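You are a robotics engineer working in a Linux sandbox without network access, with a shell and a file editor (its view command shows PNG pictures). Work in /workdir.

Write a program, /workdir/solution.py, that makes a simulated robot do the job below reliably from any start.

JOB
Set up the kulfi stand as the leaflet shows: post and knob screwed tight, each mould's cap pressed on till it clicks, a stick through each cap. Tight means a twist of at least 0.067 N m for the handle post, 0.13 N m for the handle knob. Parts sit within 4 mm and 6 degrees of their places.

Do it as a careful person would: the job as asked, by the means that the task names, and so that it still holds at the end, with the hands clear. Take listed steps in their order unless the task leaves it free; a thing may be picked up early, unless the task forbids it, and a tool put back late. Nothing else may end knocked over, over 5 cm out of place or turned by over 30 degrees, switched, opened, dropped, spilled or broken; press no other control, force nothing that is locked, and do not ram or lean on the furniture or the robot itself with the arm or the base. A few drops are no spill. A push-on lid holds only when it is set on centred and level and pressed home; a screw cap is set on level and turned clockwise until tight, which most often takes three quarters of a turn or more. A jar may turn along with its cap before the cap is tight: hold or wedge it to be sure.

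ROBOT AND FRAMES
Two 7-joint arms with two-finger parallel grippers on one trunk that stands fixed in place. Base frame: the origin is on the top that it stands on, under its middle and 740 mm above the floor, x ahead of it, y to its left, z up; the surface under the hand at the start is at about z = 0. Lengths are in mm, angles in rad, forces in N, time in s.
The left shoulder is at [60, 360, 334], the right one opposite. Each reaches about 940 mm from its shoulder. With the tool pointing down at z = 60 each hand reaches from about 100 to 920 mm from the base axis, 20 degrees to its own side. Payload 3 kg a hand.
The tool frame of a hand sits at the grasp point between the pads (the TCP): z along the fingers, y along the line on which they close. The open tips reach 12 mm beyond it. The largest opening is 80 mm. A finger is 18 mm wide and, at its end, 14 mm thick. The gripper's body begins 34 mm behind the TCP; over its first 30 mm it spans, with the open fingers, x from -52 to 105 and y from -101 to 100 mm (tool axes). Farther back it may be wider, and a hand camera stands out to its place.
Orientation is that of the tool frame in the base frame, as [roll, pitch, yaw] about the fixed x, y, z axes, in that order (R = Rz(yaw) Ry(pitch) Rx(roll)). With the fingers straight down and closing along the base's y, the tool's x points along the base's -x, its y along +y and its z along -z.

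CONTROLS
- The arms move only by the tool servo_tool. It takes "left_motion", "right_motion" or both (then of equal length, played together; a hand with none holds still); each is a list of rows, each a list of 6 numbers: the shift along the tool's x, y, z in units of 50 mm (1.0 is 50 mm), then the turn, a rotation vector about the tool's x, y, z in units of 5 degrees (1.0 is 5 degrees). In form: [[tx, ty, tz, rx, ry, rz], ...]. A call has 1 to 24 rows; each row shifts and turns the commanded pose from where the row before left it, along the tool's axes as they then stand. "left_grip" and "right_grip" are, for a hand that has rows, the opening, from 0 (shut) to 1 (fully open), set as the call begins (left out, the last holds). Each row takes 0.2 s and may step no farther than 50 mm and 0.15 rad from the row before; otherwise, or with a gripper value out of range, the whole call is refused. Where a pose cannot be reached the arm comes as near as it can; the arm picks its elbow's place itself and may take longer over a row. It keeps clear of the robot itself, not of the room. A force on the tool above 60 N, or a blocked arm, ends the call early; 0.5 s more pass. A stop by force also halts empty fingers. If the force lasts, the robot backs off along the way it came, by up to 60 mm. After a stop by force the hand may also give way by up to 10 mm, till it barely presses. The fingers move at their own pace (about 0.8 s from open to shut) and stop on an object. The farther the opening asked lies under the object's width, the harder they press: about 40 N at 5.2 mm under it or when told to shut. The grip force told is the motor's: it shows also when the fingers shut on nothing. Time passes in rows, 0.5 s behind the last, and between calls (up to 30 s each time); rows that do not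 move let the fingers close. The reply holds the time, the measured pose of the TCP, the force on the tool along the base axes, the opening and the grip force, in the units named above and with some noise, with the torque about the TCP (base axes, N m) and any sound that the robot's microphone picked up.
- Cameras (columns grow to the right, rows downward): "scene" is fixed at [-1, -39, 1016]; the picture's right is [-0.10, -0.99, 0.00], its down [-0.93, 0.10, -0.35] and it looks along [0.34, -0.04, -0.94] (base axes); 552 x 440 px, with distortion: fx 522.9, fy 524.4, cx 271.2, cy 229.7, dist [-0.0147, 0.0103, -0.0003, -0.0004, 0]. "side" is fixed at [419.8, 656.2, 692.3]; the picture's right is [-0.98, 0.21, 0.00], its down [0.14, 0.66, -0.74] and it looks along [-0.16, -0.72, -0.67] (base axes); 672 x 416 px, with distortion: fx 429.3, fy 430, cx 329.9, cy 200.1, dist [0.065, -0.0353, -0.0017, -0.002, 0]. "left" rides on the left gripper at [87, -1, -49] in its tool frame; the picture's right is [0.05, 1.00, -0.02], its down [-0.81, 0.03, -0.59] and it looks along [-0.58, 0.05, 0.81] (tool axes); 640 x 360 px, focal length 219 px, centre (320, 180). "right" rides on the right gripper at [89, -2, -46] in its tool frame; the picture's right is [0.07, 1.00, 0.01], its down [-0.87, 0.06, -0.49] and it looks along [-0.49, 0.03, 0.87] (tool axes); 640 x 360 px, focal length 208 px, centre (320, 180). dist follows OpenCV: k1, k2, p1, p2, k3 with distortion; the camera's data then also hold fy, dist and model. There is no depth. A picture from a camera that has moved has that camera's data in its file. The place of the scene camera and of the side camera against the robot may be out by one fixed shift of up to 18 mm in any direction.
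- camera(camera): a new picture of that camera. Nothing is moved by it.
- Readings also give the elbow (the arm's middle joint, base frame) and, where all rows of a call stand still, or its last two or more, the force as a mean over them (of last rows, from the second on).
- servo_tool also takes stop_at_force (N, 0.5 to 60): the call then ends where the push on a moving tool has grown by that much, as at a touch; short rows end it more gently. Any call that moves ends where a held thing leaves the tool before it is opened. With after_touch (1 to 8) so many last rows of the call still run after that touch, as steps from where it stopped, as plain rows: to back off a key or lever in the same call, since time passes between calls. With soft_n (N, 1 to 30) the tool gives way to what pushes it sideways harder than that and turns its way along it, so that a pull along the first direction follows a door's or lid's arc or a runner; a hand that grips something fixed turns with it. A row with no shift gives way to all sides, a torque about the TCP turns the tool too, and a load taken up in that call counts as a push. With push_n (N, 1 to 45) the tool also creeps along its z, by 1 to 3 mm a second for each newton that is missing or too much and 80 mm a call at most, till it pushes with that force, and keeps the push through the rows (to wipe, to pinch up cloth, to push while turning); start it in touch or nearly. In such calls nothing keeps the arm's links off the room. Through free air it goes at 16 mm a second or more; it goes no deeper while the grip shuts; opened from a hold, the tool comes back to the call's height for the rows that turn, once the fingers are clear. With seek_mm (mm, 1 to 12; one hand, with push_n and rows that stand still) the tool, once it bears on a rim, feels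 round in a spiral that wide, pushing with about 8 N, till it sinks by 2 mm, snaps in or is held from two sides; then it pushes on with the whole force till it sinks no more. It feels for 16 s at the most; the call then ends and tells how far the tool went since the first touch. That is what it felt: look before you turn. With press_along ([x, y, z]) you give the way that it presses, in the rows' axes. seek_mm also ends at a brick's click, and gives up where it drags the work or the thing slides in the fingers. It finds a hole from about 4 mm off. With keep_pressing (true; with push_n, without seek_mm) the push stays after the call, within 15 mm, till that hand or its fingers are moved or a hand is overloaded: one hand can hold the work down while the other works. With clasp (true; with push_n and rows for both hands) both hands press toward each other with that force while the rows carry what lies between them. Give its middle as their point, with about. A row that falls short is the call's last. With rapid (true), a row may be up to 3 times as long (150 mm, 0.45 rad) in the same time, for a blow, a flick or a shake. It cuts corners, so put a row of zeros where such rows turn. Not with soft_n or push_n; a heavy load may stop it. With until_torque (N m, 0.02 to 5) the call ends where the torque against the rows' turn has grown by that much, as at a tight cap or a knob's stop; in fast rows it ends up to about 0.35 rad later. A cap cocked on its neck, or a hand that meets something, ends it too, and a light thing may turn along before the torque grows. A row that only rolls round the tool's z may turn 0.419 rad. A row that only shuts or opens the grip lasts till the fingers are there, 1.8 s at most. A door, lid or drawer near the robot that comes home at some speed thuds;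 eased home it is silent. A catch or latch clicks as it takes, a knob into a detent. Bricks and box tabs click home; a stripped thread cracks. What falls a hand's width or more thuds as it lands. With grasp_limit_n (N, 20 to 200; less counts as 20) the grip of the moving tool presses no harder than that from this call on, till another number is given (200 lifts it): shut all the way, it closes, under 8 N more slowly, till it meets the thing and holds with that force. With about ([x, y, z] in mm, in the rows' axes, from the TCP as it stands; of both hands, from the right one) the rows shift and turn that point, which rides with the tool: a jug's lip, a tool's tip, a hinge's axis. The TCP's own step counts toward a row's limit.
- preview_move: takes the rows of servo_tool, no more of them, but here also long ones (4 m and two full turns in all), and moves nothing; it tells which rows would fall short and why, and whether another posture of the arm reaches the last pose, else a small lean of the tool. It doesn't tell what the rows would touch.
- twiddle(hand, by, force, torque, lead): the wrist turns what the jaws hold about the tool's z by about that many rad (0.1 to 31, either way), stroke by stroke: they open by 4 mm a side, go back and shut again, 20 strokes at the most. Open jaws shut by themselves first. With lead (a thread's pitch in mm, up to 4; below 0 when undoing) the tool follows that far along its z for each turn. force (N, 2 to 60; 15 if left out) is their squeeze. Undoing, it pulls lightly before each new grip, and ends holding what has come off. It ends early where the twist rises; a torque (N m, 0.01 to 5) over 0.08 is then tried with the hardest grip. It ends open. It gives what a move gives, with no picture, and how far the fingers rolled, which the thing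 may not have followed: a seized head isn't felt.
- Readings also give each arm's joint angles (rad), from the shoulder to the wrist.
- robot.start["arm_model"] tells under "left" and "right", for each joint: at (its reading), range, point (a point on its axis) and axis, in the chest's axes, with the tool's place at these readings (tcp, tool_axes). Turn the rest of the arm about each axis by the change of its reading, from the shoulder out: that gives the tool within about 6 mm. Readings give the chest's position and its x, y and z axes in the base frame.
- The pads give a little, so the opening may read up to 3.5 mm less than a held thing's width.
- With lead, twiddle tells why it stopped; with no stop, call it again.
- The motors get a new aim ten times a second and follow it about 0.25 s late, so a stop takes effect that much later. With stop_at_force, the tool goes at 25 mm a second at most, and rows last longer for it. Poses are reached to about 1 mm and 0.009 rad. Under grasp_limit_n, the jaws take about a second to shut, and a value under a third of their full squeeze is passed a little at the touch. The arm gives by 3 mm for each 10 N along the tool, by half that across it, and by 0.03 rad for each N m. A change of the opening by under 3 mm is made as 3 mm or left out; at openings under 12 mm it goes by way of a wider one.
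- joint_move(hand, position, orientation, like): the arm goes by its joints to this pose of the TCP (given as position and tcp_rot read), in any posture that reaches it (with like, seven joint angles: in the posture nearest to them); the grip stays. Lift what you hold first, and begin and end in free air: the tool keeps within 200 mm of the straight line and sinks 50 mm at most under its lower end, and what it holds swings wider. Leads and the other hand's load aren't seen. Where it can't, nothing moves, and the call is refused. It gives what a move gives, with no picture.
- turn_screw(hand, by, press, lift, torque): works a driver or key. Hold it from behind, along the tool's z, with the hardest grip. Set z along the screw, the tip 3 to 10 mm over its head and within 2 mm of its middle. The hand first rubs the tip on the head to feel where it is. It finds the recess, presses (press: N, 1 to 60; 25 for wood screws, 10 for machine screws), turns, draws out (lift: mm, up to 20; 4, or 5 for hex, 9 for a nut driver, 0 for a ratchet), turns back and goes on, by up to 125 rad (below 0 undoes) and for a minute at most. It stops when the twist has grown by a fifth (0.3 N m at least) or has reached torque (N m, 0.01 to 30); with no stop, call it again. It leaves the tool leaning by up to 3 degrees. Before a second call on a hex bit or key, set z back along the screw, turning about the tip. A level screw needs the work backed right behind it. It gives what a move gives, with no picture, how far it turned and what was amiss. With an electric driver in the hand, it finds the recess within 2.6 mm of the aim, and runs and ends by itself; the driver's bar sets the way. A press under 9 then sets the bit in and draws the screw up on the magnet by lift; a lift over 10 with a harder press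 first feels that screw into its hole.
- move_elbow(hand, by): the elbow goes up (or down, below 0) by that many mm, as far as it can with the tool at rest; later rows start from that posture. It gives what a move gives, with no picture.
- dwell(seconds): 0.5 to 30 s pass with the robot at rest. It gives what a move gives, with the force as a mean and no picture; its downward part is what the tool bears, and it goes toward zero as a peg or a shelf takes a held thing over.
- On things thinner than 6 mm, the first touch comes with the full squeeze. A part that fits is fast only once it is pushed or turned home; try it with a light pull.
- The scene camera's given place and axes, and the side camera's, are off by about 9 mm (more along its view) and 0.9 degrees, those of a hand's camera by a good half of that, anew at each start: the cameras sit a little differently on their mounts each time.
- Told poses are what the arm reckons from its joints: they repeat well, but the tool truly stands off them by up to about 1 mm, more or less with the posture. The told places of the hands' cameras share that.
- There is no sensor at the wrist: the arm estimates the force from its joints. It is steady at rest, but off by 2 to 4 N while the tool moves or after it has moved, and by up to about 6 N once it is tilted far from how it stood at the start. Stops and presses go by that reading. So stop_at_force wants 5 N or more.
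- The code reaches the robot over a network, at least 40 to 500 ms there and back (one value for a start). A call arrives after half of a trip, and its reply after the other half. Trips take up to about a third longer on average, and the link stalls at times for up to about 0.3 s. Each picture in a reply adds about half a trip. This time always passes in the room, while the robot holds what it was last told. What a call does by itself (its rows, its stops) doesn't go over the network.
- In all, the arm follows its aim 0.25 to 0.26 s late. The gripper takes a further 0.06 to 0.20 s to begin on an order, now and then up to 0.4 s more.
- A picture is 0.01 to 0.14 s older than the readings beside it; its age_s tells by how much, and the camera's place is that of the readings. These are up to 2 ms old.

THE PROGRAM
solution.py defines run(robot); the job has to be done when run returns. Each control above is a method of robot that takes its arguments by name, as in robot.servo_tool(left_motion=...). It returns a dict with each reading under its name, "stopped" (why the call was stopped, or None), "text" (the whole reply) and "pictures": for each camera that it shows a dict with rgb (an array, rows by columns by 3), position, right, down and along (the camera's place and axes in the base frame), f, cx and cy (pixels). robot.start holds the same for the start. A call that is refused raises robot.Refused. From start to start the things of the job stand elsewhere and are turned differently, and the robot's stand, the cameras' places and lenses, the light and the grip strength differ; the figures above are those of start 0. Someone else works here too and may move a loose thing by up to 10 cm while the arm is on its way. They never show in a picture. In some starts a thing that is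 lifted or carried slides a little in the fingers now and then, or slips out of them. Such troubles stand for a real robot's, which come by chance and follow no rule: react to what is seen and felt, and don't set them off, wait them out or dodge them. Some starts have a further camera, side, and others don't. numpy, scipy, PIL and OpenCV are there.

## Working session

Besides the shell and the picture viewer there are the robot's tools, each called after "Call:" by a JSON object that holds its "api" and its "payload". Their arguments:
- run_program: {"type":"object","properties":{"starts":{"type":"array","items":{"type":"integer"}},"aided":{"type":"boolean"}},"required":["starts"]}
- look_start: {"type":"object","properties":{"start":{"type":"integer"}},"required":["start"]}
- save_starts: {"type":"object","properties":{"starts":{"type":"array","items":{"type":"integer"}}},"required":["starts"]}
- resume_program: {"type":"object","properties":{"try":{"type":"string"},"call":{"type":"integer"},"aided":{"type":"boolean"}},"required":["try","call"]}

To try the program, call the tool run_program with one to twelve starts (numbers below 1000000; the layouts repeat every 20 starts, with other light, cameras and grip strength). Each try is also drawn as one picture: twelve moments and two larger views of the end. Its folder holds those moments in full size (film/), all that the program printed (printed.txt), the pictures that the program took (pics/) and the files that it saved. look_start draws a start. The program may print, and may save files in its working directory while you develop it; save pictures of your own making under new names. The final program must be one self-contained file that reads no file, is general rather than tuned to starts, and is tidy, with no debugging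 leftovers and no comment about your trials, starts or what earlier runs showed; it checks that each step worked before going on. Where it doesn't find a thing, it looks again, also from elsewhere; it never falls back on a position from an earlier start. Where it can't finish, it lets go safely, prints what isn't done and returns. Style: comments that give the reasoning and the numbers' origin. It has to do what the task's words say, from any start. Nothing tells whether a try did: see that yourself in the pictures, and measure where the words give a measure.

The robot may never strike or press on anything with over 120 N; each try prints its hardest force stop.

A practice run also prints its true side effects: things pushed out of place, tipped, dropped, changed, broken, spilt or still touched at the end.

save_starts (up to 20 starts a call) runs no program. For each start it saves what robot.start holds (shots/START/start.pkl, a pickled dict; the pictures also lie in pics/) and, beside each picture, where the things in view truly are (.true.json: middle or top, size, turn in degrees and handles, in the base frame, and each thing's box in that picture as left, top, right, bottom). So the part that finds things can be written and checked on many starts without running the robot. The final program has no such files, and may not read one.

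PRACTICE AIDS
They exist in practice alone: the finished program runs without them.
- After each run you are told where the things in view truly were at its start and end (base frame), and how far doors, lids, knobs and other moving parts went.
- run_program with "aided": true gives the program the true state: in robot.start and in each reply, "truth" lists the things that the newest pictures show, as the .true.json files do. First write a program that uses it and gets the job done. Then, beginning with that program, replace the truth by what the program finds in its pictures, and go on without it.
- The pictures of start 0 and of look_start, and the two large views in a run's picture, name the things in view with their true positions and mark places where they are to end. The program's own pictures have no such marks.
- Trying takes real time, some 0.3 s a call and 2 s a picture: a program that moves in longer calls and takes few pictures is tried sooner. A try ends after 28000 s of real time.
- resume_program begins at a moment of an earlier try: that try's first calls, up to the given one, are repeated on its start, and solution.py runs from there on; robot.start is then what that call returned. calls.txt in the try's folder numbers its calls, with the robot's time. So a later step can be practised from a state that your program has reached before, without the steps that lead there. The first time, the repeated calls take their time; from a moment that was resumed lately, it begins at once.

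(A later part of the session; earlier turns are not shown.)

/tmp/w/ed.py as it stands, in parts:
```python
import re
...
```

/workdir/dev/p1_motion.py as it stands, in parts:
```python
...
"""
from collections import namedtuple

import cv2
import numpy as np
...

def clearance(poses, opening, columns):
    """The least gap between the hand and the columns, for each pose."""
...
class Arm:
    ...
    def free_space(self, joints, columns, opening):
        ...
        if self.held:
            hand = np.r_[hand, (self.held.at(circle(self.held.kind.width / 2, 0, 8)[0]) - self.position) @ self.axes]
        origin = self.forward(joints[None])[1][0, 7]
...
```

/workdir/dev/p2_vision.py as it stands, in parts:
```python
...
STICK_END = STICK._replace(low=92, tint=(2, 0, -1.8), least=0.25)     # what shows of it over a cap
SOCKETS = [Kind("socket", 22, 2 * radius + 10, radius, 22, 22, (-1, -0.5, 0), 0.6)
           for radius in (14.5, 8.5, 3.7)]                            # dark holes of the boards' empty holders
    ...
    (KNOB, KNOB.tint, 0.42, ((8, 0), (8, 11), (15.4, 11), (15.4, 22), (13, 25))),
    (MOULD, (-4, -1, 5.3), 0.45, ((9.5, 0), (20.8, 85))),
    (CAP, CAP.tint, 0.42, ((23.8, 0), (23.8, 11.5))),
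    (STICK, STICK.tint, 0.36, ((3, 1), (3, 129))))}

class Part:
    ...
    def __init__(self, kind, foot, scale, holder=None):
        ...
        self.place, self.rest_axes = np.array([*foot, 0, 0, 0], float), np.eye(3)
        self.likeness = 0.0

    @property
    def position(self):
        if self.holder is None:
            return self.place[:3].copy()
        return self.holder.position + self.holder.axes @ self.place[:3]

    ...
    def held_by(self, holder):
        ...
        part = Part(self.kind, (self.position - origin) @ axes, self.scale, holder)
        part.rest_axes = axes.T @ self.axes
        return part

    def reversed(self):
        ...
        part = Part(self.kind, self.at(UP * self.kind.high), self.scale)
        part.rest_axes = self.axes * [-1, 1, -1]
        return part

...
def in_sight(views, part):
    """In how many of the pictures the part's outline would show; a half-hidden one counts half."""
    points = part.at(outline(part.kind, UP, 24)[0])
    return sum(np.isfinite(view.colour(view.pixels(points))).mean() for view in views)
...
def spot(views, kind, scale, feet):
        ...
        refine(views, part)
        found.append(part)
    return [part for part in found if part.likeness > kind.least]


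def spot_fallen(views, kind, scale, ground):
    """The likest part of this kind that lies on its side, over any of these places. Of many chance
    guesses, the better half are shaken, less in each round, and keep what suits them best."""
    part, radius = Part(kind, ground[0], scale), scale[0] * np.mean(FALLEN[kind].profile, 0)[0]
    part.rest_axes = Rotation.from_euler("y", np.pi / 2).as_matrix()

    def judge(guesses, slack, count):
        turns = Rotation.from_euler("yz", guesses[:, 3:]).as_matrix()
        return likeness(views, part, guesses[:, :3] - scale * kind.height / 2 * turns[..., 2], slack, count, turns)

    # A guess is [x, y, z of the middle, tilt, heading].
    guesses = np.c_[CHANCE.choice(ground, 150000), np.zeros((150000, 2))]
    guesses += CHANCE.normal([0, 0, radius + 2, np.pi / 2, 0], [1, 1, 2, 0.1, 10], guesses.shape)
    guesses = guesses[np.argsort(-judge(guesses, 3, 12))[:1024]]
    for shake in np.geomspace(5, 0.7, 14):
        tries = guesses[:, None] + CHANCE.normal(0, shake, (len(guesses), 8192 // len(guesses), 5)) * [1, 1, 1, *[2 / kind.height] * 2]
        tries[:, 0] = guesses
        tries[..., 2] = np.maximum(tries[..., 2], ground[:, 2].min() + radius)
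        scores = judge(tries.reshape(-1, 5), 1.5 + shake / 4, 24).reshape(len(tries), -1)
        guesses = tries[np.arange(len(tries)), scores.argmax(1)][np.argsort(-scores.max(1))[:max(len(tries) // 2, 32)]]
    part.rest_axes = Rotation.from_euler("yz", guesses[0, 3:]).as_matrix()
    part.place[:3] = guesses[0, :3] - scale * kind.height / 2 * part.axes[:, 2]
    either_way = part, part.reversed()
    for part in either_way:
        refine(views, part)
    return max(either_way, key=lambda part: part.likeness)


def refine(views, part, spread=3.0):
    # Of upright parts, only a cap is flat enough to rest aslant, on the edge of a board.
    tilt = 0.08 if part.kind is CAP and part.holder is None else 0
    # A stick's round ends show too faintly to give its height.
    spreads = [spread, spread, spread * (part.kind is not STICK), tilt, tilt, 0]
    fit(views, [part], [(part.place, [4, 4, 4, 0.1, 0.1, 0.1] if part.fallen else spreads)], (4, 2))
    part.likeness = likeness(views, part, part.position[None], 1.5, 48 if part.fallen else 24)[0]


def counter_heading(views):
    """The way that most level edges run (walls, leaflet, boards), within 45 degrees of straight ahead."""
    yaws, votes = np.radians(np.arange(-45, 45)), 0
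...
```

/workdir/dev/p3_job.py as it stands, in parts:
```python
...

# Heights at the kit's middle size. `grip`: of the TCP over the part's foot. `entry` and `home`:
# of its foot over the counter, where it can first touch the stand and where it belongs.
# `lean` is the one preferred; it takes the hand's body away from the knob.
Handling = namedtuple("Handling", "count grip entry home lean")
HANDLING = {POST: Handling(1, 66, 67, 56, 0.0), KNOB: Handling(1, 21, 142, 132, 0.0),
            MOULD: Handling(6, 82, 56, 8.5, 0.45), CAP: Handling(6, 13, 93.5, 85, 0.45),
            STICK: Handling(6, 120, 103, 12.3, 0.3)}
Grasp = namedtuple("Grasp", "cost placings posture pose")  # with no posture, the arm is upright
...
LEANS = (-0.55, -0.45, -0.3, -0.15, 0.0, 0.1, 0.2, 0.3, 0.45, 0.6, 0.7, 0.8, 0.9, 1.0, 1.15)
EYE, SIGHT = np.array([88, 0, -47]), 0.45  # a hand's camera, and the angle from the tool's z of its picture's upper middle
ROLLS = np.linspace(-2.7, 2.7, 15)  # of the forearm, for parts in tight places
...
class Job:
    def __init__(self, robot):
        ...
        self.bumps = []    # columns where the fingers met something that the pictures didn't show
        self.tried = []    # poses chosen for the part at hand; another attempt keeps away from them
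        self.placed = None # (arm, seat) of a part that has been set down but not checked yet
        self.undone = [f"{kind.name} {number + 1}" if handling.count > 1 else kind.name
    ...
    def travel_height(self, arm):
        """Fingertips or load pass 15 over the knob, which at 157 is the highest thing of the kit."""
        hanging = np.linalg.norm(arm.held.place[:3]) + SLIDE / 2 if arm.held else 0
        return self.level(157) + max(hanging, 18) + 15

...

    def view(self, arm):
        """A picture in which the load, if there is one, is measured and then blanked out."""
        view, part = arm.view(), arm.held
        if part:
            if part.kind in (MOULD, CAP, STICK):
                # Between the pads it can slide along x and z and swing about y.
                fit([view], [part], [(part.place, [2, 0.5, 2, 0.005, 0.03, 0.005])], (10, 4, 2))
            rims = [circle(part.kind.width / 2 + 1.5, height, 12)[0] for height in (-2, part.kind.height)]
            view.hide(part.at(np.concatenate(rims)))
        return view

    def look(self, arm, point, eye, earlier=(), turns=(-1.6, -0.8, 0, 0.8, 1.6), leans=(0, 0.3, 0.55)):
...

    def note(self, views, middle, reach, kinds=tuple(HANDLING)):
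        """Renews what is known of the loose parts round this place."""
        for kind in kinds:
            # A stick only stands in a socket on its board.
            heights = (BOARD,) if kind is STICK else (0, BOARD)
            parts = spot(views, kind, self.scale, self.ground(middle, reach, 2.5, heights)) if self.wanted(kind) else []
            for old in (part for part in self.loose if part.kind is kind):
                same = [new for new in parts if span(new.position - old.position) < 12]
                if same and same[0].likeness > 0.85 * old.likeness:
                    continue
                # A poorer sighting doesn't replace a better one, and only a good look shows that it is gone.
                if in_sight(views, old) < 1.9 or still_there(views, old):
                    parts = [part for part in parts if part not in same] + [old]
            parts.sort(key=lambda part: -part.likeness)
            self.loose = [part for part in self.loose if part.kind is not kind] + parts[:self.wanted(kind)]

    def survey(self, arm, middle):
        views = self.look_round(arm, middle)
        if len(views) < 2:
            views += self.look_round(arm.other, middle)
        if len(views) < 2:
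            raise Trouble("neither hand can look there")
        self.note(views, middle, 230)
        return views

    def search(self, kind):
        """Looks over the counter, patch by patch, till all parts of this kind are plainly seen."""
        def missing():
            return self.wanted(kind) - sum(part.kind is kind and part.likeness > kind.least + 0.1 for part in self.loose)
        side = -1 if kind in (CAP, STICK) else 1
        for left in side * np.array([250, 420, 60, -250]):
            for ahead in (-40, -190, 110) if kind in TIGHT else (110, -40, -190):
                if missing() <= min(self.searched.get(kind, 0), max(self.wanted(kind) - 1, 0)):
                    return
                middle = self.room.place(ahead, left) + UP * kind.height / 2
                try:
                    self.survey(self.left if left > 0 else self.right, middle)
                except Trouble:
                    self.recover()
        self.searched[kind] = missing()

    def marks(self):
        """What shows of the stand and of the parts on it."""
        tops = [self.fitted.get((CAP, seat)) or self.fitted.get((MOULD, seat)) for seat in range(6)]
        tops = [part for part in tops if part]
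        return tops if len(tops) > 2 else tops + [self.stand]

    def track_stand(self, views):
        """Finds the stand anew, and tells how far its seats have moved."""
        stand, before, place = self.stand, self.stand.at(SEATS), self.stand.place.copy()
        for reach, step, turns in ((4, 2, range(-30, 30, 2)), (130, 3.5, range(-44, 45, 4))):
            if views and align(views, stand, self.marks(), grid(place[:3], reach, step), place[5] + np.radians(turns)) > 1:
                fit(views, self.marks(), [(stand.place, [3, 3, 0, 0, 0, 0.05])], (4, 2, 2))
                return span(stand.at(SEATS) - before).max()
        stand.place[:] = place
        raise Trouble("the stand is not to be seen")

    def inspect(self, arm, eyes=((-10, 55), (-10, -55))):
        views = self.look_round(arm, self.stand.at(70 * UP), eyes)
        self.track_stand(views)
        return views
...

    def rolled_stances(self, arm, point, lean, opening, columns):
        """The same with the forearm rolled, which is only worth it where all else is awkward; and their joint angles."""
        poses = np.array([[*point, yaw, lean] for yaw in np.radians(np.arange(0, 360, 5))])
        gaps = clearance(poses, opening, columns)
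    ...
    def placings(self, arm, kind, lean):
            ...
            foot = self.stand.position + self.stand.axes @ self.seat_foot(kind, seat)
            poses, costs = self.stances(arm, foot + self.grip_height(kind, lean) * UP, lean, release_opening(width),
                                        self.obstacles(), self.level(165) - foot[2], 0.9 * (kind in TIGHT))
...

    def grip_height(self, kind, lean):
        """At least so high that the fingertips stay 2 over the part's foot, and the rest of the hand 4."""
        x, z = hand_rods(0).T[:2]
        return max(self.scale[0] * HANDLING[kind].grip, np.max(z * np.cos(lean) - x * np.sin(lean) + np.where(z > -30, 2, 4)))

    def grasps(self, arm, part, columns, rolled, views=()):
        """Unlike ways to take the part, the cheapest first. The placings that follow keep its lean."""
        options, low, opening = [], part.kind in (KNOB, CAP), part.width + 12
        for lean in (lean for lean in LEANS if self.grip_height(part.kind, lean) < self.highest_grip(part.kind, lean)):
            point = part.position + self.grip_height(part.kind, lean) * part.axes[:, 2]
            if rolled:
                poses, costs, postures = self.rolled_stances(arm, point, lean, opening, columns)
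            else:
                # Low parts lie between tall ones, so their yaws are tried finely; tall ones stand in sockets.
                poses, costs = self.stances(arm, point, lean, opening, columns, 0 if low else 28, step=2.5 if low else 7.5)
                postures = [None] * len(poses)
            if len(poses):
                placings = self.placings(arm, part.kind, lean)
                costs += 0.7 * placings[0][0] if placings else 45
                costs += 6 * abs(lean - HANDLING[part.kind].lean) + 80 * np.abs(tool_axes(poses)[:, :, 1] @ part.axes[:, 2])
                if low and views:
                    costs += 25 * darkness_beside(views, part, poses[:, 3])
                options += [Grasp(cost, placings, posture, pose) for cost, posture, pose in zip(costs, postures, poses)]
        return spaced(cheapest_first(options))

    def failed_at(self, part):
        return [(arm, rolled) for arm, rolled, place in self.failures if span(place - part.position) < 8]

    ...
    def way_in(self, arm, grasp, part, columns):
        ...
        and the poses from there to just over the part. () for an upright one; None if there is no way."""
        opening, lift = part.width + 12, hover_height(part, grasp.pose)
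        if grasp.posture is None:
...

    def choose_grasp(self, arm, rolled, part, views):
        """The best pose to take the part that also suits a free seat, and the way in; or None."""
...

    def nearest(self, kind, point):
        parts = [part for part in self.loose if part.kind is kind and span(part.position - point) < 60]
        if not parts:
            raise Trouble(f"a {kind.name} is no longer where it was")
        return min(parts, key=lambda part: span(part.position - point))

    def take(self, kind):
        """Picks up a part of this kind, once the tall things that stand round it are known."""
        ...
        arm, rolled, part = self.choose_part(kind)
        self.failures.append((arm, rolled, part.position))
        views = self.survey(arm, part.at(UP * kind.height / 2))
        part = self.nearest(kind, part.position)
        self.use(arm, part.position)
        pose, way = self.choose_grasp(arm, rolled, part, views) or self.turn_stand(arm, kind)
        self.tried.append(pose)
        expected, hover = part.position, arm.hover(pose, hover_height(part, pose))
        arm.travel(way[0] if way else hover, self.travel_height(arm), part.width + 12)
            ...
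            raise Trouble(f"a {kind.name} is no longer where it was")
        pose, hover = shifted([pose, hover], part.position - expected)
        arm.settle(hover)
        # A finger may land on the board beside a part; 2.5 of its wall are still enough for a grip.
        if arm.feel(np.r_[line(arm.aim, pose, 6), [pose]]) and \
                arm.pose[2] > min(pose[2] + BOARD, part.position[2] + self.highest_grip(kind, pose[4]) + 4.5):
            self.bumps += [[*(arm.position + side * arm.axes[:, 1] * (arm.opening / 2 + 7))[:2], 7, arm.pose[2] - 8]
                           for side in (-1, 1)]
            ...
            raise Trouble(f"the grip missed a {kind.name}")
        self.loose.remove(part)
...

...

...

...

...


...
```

```bash
cd /workdir && python3 - <<'E'
import sys; sys.path.insert(0,'/tmp/w')
from ed import *
# ---- motion
sub(P1,'''def clearance(poses, opening, columns):''','''def droop(lean):
    """How far the fingers, and the rest of the hand, reach below the TCP."""
    x, z = hand_rods(0).T[:2]
    depths = z * np.cos(lean) - x * np.sin(lean)
    return np.array([depths[z > -30].max(), depths[z < -30].max()])


def clearance(poses, opening, columns):''')
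# ---- vision
sub(P2,'''        self.likeness = 0.0

''','''        self.likeness, self.fallen = 0.0, False

''')
sub(P2,'''    @property
    def fallen(self):
        return self.axes[2, 2] < 0.9

''','')
sub(P2,'''        part.rest_axes = axes.T @ self.axes
''','''        part.rest_axes, part.fallen = axes.T @ self.axes, self.fallen
''')
sub(P2,'''        part.rest_axes = self.axes * [-1, 1, -1]
''','''        part.rest_axes, part.likeness, part.fallen = self.axes * [-1, 1, -1], self.likeness, True
''')
put(P2,'columns','''
    def rims(self, margin=0.0):
        """Points round both ends of a cylinder that holds the part."""
        return self.at(np.concatenate([circle(self.kind.width / 2 + margin, height, 12)[0] for height in (-margin, self.kind.height)]))

    def columns(self):
        """Upright cylinders that cover the part; the thin one is a stud, boss or stick."""
        if self.fallen:
            spine = self.at(np.linspace(0, self.kind.height, 8)[:, None] * UP)
            return [[x, y, self.width / 2, z + self.width / 2 * span(self.axes[:, 2])] for x, y, z in spine]
        wide = self.at(UP * (self.kind.high if self.kind is CAP else self.kind.height))
        thin = self.at(UP * self.kind.height)
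        return [[*wide[:2], self.width / 2, wide[2]], [*thin[:2], min(self.width / 2, 7), thin[2]]]
''')
sub(P2,'(MOULD, (-4, -1, 5.3), 0.45,','(MOULD, (-3.5, -2.5, 6.3), 0.45,')
sub(P2,'(STICK, STICK.tint, 0.36,','(STICK, STICK.tint, 0.42,')
put(P2,'spot_fallen','''
def spot_fallen(views, kind, scale, ground):
    """What looks most like a part of this kind on its side, over any of these places. The best of
    many chance guesses are shaken, less and less, and each keeps what suits the pictures best."""
    part, radius = Part(kind, ground[0], scale).reversed(), scale[0] * np.mean(FALLEN[kind].profile, 0)[0]

    def judge(guesses, slack, count):
        turns = Rotation.from_euler("yz", guesses[:, 3:]).as_matrix()
        halves = scale * kind.height / 2 * turns[..., 2]
        possible = (np.abs(turns[:, 2, 2]) < 0.4) & (guesses[:, 2] - np.abs(halves[:, 2]) > ground[:, 2].min() + 0.4 * radius - 2)
        return possible * likeness(views, part, guesses[:, :3] - halves, slack, count, turns)

    # A guess is the middle's x, y and z, the axis's tilt and its heading.
    guesses = np.c_[CHANCE.choice(ground, 150000), np.zeros((150000, 2))]
    guesses += CHANCE.normal([0, 0, radius + 2, np.pi / 2, 0], [1, 1, 2, 0.1, 10], guesses.shape)
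    guesses = guesses[np.argsort(-judge(guesses, 3, 12))[:1024]]
    for shake in np.geomspace(5, 0.7, 14):
        steps = CHANCE.normal(0, shake, (len(guesses), 8192 // len(guesses), 6))
        steps[:, 0] = 0
        tries = guesses[:, None] + steps[..., :5] * [1, 1, 1, 2 / kind.height, 2 / kind.height]
        tries[..., :3] += steps[..., 5:] * kind.height / 30 * unit(tries[..., 4])
        scores = judge(tries.reshape(-1, 5), 1.5 + shake / 4, 24).reshape(len(tries), -1)
        guesses = tries[np.arange(len(tries)), scores.argmax(1)][np.argsort(-scores.max(1))[:max(len(tries) // 2, 32)]]
    part.rest_axes = Rotation.from_euler("yz", guesses[0, 3:]).as_matrix()
    part.place[:3] += guesses[0, :3] - part.middle
    either_way = part, part.reversed()
    for part in either_way:
        refine(views, part)
    return max(either_way, key=lambda part: boss_shows(views, part) if kind is CAP else part.likeness)


def boss_shows(views, cap):
    """Above 0 if the cap is the right way round: its dark hole then shows at the end of its boss."""
    scores = []
    for height in (CAP.height, CAP.high - CAP.height, 1.5):
        hole = Part(HOLE, cap.at(height * UP), cap.scale)
        scores.append(likeness(views, hole, hole.position[None], 2, 24)[0])
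    return scores[0] - max(scores[1:])
''','')
sub(P2,'''SOCKETS = [''','''HOLE = Kind("hole", 0, 7.4, 3.7, 0, 0, (0, -1, 0), 0)                 # a cap's hole
SOCKETS = [''')
sub(P2,'''        found.append(part)
    return [part''','''        found.append(part.reversed() if kind is CAP and boss_shows(views, part) < -0.15 else part)
    return [part''')
sub(P2,'''    points = part.at(outline(part.kind, UP, 24)[0])''','''    points = part.at(outline(part.look, UP, 24)[0])''')
sub(P1,'''(self.held.at(circle(self.held.kind.width / 2, 0, 8)[0]) - self.position)''','''(self.held.rims() - self.position)''')

# ---- job
sub(P3,'''# Heights at the kit's middle size. `grip`: of the TCP over the part's foot. `entry` and `home`:
# of its foot over the counter, where it can first touch the stand and where it belongs.
# `lean` is the one preferred; it takes the hand's body away from the knob.
Handling = namedtuple("Handling", "count grip entry home lean")
HANDLING = {POST: Handling(1, 66, 67, 56, 0.0), KNOB: Handling(1, 21, 142, 132, 0.0),
            MOULD: Handling(6, 82, 56, 8.5, 0.45), CAP: Handling(6, 13, 93.5, 85, 0.45),
            STICK: Handling(6, 120, 103, 12.3, 0.3)}''','''# Heights at the kit's middle size. `grip`: of the TCP over the part's foot; `side_grips`: the same
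# for a fallen part. `entry` and `home`: of its foot over the counter, where it can first touch the
# stand and where it belongs. `lean` is the one preferred; it takes the hand's body away from the knob.
Handling = namedtuple("Handling", "count grip side_grips entry home lean")
HANDLING = {POST: Handling(1, 66, (66, 45), 67, 56, 0.0), KNOB: Handling(1, 21, (17,), 142, 132, 0.0),
            MOULD: Handling(6, 82, (78,), 56, 8.5, 0.45), CAP: Handling(6, 13, (4,), 93.5, 85, 0.45),
            STICK: Handling(6, 120, (118, 100, 82, 48, 30, 12), 103, 12.3, 0.3)}''')
sub(P3,'''EYE, SIGHT =''','''UTMOST = -1.1, 1.6                  # leans at which a fallen part can be held upright
EYE, SIGHT =''')
sub(P3,'''        self.placed = None # (arm''','''        self.mishap = None # where a part was last lost
        self.placed = None # (arm''')
sub(P3,'''        return self.level(157) + max(hanging, 18) + 15''','''        leans = [arm.pose[4]] + ([np.clip(upright_lean(arm.held), *UTMOST)] if arm.held else [])
        return self.level(157) + max(hanging, 18, *(droop(lean)[1] for lean in leans)) + 15''')
sub(P3,'"""Fingertips or load pass','"""Hand and load pass')
put(P3,'view','''
    def view(self, arm):
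        """A picture in which the load, if there is one, is measured and then blanked out."""
        view, part = arm.view(), arm.held
        if part:
            if part.kind in (MOULD, CAP) and not part.fallen:
                # Between the pads it can slide along x and z and swing about y.
                fit([view], [part], [(part.place, [2, 0.5, 2, 0.005, 0.03, 0.005])], (10, 4, 2))
            view.hide(part.rims(2))
        return view
''')
put(P3,'note','''
    def note(self, views, middle, reach, kinds=tuple(HANDLING)):
        """Renews what is known of the loose parts round this place."""
        for kind in kinds:
            # A stick only stands in a socket on its board.
            feet = self.ground(middle, reach, 2.5, (BOARD,) if kind is STICK else (0, BOARD))
            self.renew(kind, spot(views, kind, self.scale, feet) if self.wanted(kind) else [], views)

    def renew(self, kind, parts, views):
        """A poorer sighting doesn't replace a better one, and only a good look shows that a part is gone."""
        for old in (part for part in self.loose if part.kind is kind):
            same = [new for new in parts if span(new.middle - old.middle) < 12 + 0.3 * kind.height * (old.fallen and new.fallen)]
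            if same and same[0].likeness > (0.85 if same[0].fallen == old.fallen else 1) * old.likeness:
                continue
            if in_sight(views, old) < 1.9 or still_there(views, old):
                parts = [part for part in parts if part not in same] + [old]
        parts.sort(key=lambda part: -part.likeness)
        self.loose = [part for part in self.loose if part.kind is not kind] + parts[:self.wanted(kind)]

    def note_fallen(self, kind, views, middle, reach):
        """Looks for a part that has fallen: on the counter, the boards, the stand's base, rings or moulds."""
        on_stand = grid(self.stand.position, 90, 3.5, self.scale[0] * np.array([7, 54, 90, 97]))
        ground = np.r_[self.ground(middle, reach, 2.5, (0, BOARD)), on_stand[span(on_stand - middle) < reach]]
        parts = [spot_fallen(views, kind, self.scale, ground)] + (spot(views, kind, self.scale, ground) if kind in (KNOB, CAP) else [])
        known = [part for part in (*self.loose, *self.fitted.values()) if part.kind is kind and not part.fallen and kind is not KNOB]
        parts = [part for part in parts if part.likeness > part.look.least
                 and all(np.linalg.norm(part.middle - other.middle) > 15 for other in known)]
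        best = sorted(parts, key=lambda part: -part.likeness)[:1]
        self.renew(kind, best[:], views)
        return best
''')
put(P3,'search','''
    def search(self, kind):
        """Looks over the counter, patch by patch, till all parts of this kind are plainly seen. A part
        that the last search left missing waits till no other is to be had."""
        def missing():
            return self.wanted(kind) - sum(part.kind is kind and part.likeness > part.look.least + 0.1 for part in self.loose)

        def survey(middle):
            return self.survey(self.left if (middle - self.room.origin) @ self.room.axes[:, 1] > 0 else self.right, middle)

        side = -1 if kind in (CAP, STICK) else 1
        patches = [self.room.place(ahead, side * left) + UP * kind.height / 2 for left in (250, 420, 60, -250, -420)
                   for ahead in ((-40, -190, 110) if kind in TIGHT else (110, -40, -190))]
        if self.mishap is not None:
            patches = sorted([self.mishap, *patches], key=lambda patch: span(patch - self.mishap))
        to_be_had = any(part.kind is kind and len(self.failed_at(part)) < 4 for part in self.loose)
        for middle in patches:
            if missing() <= to_be_had * self.searched.get(kind, 0):
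                return
            try:
                views = survey(middle)
                if missing() and (self.mishap is not None or kind in self.searched):
                    for part in self.note_fallen(kind, views, middle, 200):
                        self.note_fallen(kind, survey(part.middle), part.middle, 60)
            except Trouble:
                self.recover()
        self.searched[kind] = missing()
''')
put(P3,'track_stand','''
    def track_stand(self, views):
        """Finds the stand anew, and tells how far its seats have moved."""
        stand, before, place = self.stand, self.stand.at(SEATS), self.stand.place.copy()
        shown = [mark for mark in self.marks() if in_sight(views, mark) > 0.6]
        for marks, reach, step, turns in ((shown if len(shown) > 1 else self.marks(), 4, 2, range(-30, 30, 2)),
                                          (self.marks(), 130, 3.5, range(-44, 45, 4))):
            if views and align(views, stand, marks, grid(place[:3], reach, step), place[5] + np.radians(turns)) > 1:
                fit(views, self.marks(), [(stand.place, [3, 3, 0, 0, 0, 0.05])], (4, 2, 2))
                return span(stand.at(SEATS) - before).max()
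        stand.place[:] = place
        raise Trouble("the stand is not to be seen")
''')
put(P3,'stances','''
    def stances(self, arm, point, lean, opening, columns, lift, sweep=0.0, yaws=YAWS[::3]):
        """Poses at the point, of all these yaws that the arm and the things around allow, and their costs."""
        turns = np.sort((wrap(yaws - arm.bearing(point)) + [[-2 * np.pi], [0], [2 * np.pi]]).ravel())
        turns = turns[np.abs(turns) < 3.7]
        poses = np.array([[*point, arm.bearing(point) + turn, lean] for turn in turns])
        joints, slack = arm.upright(poses)
        # A hand that leans far brings wrist and forearm down among the parts.
        middles, radii = arm.balls(joints)
        low = [column for column in columns if column[3] < self.level(158) and column[2] < 95]
        good = (slack > 0) & ((gap_to_columns(middles[:, :-4], low) - radii[:-4]).min(1) > 0)
        for moved in (shifted(poses, up=lift / 2), shifted(poses, up=lift), shifted(poses, turn=-sweep)):
            if good.any() and (moved != poses).any():
                good[good] = arm.upright(moved[good])[1] > 0
        poses, turns, joints = poses[good], turns[good], joints[good]
        gaps = clearance(poses, opening, columns)
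        costs = self.risk(poses, gaps) + 0.5 * np.abs(turns - sweep / 2) + 3 * joints[:, 4] ** 2
        return poses[gaps > 0], costs[gaps > 0]
''')
sub(P3,'''    def rolled_stances(self, arm, point, lean, opening, columns):''','''    def rolled_stances(self, arm, point, lean, opening, columns, yaws):''')
sub(P3,'''for yaw in np.radians(np.arange(0, 360, 5))])''','''for yaw in yaws])''')
sub(P3,'''UTMOST =''','''YAWS = np.radians(np.arange(0, 360, 2.5))
UTMOST =''')
put(P3,'grip_height','''
    def grip_height(self, kind, lean):
        """At least so high that the fingertips stay 2 over the part's foot, and the rest of the hand 4."""
        return max(self.scale[0] * HANDLING[kind].grip, *(droop(lean) + [2, 4]))

    def holds_on(self, part, rolled):
        """The places to grip the part, as (TCP, lean, yaws, lean that then holds it upright, cost)."""
        kind, axis = part.kind, part.axes[:, 2]
        for lean in LEANS:
            if part.fallen:
                # The jaws close across its axis, so the wrist leans along it, one way or the other.
                for grip, way in product(HANDLING[kind].side_grips, (1, -1)):
                    point = part.at(grip * UP)
                    point[2] = max(point[2], part.rims()[:, 2].min() + droop(lean)[0], self.counter + droop(lean)[0] + 1)
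                    from_top = kind.height - grip
                    upright = wrap(lean - way * np.arccos(axis[2]))
                    if kind is STICK and grip < from_top:
                        from_top, upright = grip, wrap(upright + np.pi)
                    if point[2] - droop(lean)[1] > self.counter + BOARD + 3:
                        yield point, lean, heading(way * axis[None]), upright, 0.15 * from_top + 25 * abs(upright - 0.3)
            elif self.grip_height(kind, lean) < self.highest_grip(kind, lean):
                # Low parts lie between tall ones, so their yaws are tried finely.
                yaws = YAWS[::2 if rolled else 1 if kind in (KNOB, CAP) else 3]
                yield part.position + self.grip_height(kind, lean) * axis, lean, yaws, lean, 6 * abs(lean - HANDLING[kind].lean)
''')
put(P3,'grasps','''
    def grasps(self, arm, part, columns, rolled, views=()):
        """Unlike ways to take the part, the cheapest first."""
        options, opening = [], part.width + 12
        for point, lean, yaws, upright, extra in self.holds_on(part, rolled):
            if rolled:
                poses, costs, postures = self.rolled_stances(arm, point, lean, opening, columns, yaws)
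            else:
                # Tall parts have to come straight up out of their sockets.
                poses, costs = self.stances(arm, point, lean, opening, columns, 0 if is_low(part) else 28, yaws=yaws)
                postures = [None] * len(poses)
            if len(poses):
                placings = None if needs_righting(part) else self.placings(arm, part.kind, round(upright, 2))
                costs += extra + 80 * np.abs(tool_axes(poses)[:, :, 1] @ part.axes[:, 2])
                if placings is not None:
                    costs += 0.7 * placings[0][0] if placings else 45
                if is_low(part) and views:
                    costs += 25 * darkness_beside(views, part, poses)
                options += [Grasp(cost, placings, posture, pose) for cost, posture, pose in zip(costs, postures, poses)]
        return spaced(cheapest_first(options))
''')
sub(P3,'''if span(place - part.position) < 8]''','''if span(place - part.middle) < 8]''')
sub(P3,'''self.failures.append((arm, rolled, part.position))
        views = self.survey(arm, part.at(UP * kind.height / 2))
        part = self.nearest(kind, part.position)
''','''self.failures.append((arm, rolled, part.middle))
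        views = self.survey(arm, part.middle)
        if part.fallen or self.mishap is not None and kind is KNOB:
            self.note_fallen(kind, views, part.middle, 60)
        part = self.nearest(kind, part.middle)
''')
put(P3,'nearest','''
    def nearest(self, kind, point):
        parts = [part for part in self.loose if part.kind is kind and span(part.middle - point) < 60]
        if not parts:
            raise Trouble(f"a {kind.name} is no longer where it was")
        return min(parts, key=lambda part: span(part.middle - point))
''')
put(P3,'choose_grasp','''
    def sockets(self, views, middle, reach):
        """Columns for the boards' empty holders."""
        feet = grid([*middle[:2], self.level(BOARD)], reach, 2.5)
        return [socket.columns()[0] for kind in SOCKETS for socket in spot(views, kind, self.scale, feet)]

    def choose_grasp(self, arm, rolled, part, views):
        """The best pose to take the part that also suits a free seat, and the way in; or None."""
        columns, unfit = self.obstacles(but=part), set()
        if is_low(part):
            # A dark knob looks like a socket itself.
            columns += [socket for socket in self.sockets(views, part.middle, 140 + 60 * part.fallen)
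                        if span(socket[:3] - part.middle) > part.width / 2 + 3]
        for grasp in self.grasps(arm, part, columns, rolled, views):
            if id(grasp.placings) not in unfit and (way := self.way_in(arm, grasp, part, columns)) is not None:
                if needs_righting(part) or self.choose_seat(arm, part.kind, grasp.placings):
                    return grasp.pose, way
                unfit.add(id(grasp.placings))
        if not unfit:
            self.failures += self.failures[-1:] * 2
            raise Trouble(f"the {arm.name} hand can't get at a {part.kind.name} that way")
        return None
''')
sub(P3,'''        expected, hover = part.position, arm''','''        expected, hover = part.middle, arm''')
sub(P3,'''shifted([pose, hover], part.position - expected)''','''shifted([pose, hover], part.middle - expected)''')
sub(P3,'''        # A finger may land on the board beside a part; 2.5 of its wall are still enough for a grip.
        if arm.feel(np.r_[line(arm.aim, pose, 6), [pose]]) and \\
                arm.pose[2] > min(pose[2] + BOARD, part.position[2] + self.highest_grip(kind, pose[4]) + 4.5):
''','''        self.seize(arm, part, pose)
        arm.move(hover if is_low(part) else shifted(arm.pose, up=28), 12)
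        return arm

    def seize(self, arm, part, pose):
        """Comes down to the pose and grips the part."""
        kind = part.kind
        # A finger may land on the board beside a part; 2.5 of its wall are still enough for a grip.
        short = min(BOARD, part.position[2] + self.highest_grip(kind, pose[4]) + 4.5 - pose[2])
        way = np.r_[line(arm.aim, pose, 6), [pose]]
        if part.fallen:
            short = min(BOARD, part.width / 2)
        if part.fallen and kind is STICK:
            # It is so thin that the fingertips have to go down till they touch what it lies on.
            way = line(arm.aim, shifted(pose, up=-7), 2)
        if arm.feel(way) and arm.pose[2] > pose[2] + short:
''')
sub(P3,'''        self.loose.remove(part)
        arm.held,''','''        self.loose.remove(part)
        if kind is STICK and (arm.position - part.middle) @ part.axes[:, 2] < 0:
            part = part.reversed()
        arm.held,''')
sub(P3,'''        arm.move(hover if kind in (KNOB, CAP) else shifted(arm.pose, up=28), 12)
        return arm
''','')
sub(P3,'''again or upright_lean(part) > 0.75''','''again or not -0.25 < upright_lean(part) < 0.75''')
sub(P3,'''    def start_thread(self, arm, home):''','''    def set_upright(self, arm):
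        """Stands a fallen part on a bare place, from where it can be taken like any other."""
        part, views = arm.held, []
        self.get_clear(arm)
        middle = self.room.place(-20, 190 * arm.side)
        views = self.look_round(arm, middle)
        columns = self.obstacles() + self.sockets(views, middle, 300)
        feet = self.ground(middle, 230, 15, (0,))
        feet = feet[is_bare(views, feet) & (gap_to_columns(feet, columns) > 40)]
        feet = feet[np.argsort(-gap_to_columns(feet, columns))]
        # A low part rights itself from a slant. A tall one would topple; it is rather laid down as it was.
        upright = upright_lean(part)
        leans = [np.clip(upright, -0.55, most) for most in (UTMOST[1], 1.3, 1.0)] if part.kind in (KNOB, CAP) else \\
            [upright] * int(UTMOST[0] < upright < UTMOST[1]) + [arm.source[4]]
        for lean in leans[::-1] if part.kind is KNOB else leans:
            depth = -((part.rims() - arm.position) @ arm.axes @ tool_axes(np.array([0, 0, 0, 0, lean]))[2]).min()
            height = max(depth, *(droop(lean) + [0, 3]))
            options = [option for foot in feet[::len(feet) // 20 + 1] for option in zip(
                *self.stances(arm, foot + height * UP, lean, part.width + 20, columns, 45)[::-1])]
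            for _, pose in spaced(cheapest_first(options)):
                if self.can_reach(arm, pose, 45, part.width + 20, columns):
                    self.tried.append(pose)
                    arm.travel(shifted(pose, up=45), self.travel_height(arm))
                    arm.feel(line(arm.aim, shifted(pose, up=-6), 3))
                    self.mishap = pose[:3] * [1, 1, 0]
                    arm.grip(part.width + 20)
                    return self.let_go(arm)
        raise Trouble(f"there is no bare place for a {part.kind.name}")

    def start_thread(self, arm, home):''')
sub(P3,'''        seat, home = self.bring(arm, bool(holder))
''','''        if needs_righting(arm.held):
            self.set_upright(arm)
            raise Trouble(f"a {kind.name} had fallen over")
        seat, home = self.bring(arm, bool(holder))
''')
sub(P3,'''        elif not -9 < self.lower(arm, home, 16) < (6 + SLIDE if kind is STICK else 6):
            raise Trouble(f"a {kind.name} did not go in")
        else:
            self.let_go(arm)''','''        elif kind is STICK:
            self.insert_stick(arm, home)
        elif -9 < self.lower(arm, home, 16) < 6:
            self.let_go(arm)
        else:
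            raise Trouble("a mould did not go in")''')
sub(P3,'''    def place(self, kind):''','''    def insert_stick(self, arm, home):
        """Its round end finds the hole from 2 off. Where it misses, it is tried round about, first
        along the way that it can swing between the pads."""
        for ahead, aside in ((0, 0), (3, 0), (-3, 0), (0, 3), (0, -3), (6, 0), (-6, 0), (9, 0), (-9, 0)):
            pose = shifted(home, ahead * unit(home[3]) + aside * tool_axes(home)[:, 1])
            if ahead or aside:
                arm.move(shifted(arm.pose, up=12))
                arm.settle(shifted(pose, up=arm.pose[2] - pose[2]))
            # A stick that was gripped far from its top end sinks the rest of the way by itself.
            if -9 < self.lower(arm, pose, 16) < 2 * SLIDE:
                return self.let_go(arm)
        raise Trouble("a stick did not go in")

    def place(self, kind):''')
sub(P3,'''            del self.fitted[kind, seat]
''','''            del self.fitted[kind, seat]
            self.mishap = self.stand.position
''')
sub(P3,'''        self.tried = []
        self.undone.pop(0)''','''        self.tried, self.mishap = [], self.mishap if self.free_seats(kind) else None
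        self.undone.pop(0)''')
sub(P3,'''        if arm.held and not holds(arm, arm.held.width):
            arm.held = None
''','''        if arm.held and not holds(arm, arm.held.width):
            arm.held, self.mishap = None, arm.position * [1, 1, 0]
''')
sub(P3,'''        """Turns the stand by its knob till a free seat is on the far side from that arm, where
        every lean suits it, and ends the attempt. Clockwise keeps the knob tight."""''','''        """Turns the stand by its knob till a free seat is on that arm's outer side, where every
        lean suits it, and ends the attempt. Clockwise keeps the knob tight."""''')
sub(P3,'''server.bearing(self.stand.position) - 0.5)''','''server.bearing(self.stand.position) - 1.2 * server.side - 0.5)''')
put(P3,'hover_height','''
def is_low(part):
    return part.fallen or part.kind in (KNOB, CAP)


def needs_righting(part):
    """A stick can't stand by itself; it goes straight into its cap."""
    return part.fallen and part.kind is not STICK


def hover_height(part, pose):
    """How far over the grasping pose the fingertips are 10 clear of the part."""
    return np.max(part.columns(), 0)[3] - pose[2] + 22
''','')
sub(P3,'''max() > 0.7 * part.kind.least
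''','''max() > 0.7 * part.look.least
''')
put(P3,'darkness_beside','''
def colours_at(views, points):
    """Mean colours of points on the ground; masked where no picture shows them."""
    return np.ma.masked_invalid([view.colour(view.pixels(points)) for view in views]).mean(0)


def is_bare(views, feet):
    """Whether all within 45 of each place is of one colour, as far as the wood's grain allows."""
    colours = colours_at(views, feet[:, None] + grid(0, 45, 7.5))
    return (colours.min(1) / colours.max(1)).min(1).filled(0) * (colours.count((1, 2)) == colours[0].size) > 0.65


def darkness_beside(views, part, poses):
    """How much darker than the rest of its surroundings it is where the fingers would come down.
    What is in their way down there is dark: the edge of a board or base plate, an empty socket."""
    def ground(yaws):
        patch = np.array([[x, y * (part.width / 2 + out)] for x in (-12, 0, 12) for y in (-1, 1) for out in (7, 15, 22)])
        middle = np.array([*poses[0, :2], part.rims()[:, 2].min()])
        colours = colours_at(views, middle + patch[:, :1] * unit(yaws)[:, None] + patch[:, 1:] * unit(yaws + np.pi / 2)[:, None])
        return colours.filled(colours.mean())
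    pale = np.percentile(ground(np.arange(12) * np.pi / 12), 75, axis=(0, 1))
    return np.clip(2.5 * (0.85 - (ground(poses[:, 3]) / pale).min(-1)), 0, 1).mean(1)
''','')
sub(P1,'''from collections import namedtuple
''','''from collections import namedtuple
from itertools import product
''')
E
dev/build; cat dev/bexp
```

```text
1897 /tmp/w/lib.py
#!/bin/bash
cd /workdir/dev; { cat p1_motion.py p2_vision.py p3_job.py /tmp/w/exp.py; echo; echo "_HOOKS = r'''"; cat hooks.txt; echo "'''"; cat hook.py; } > ../solution.py; python3 -c "compile(open('../solution.py').read(),'s','exec')"
```

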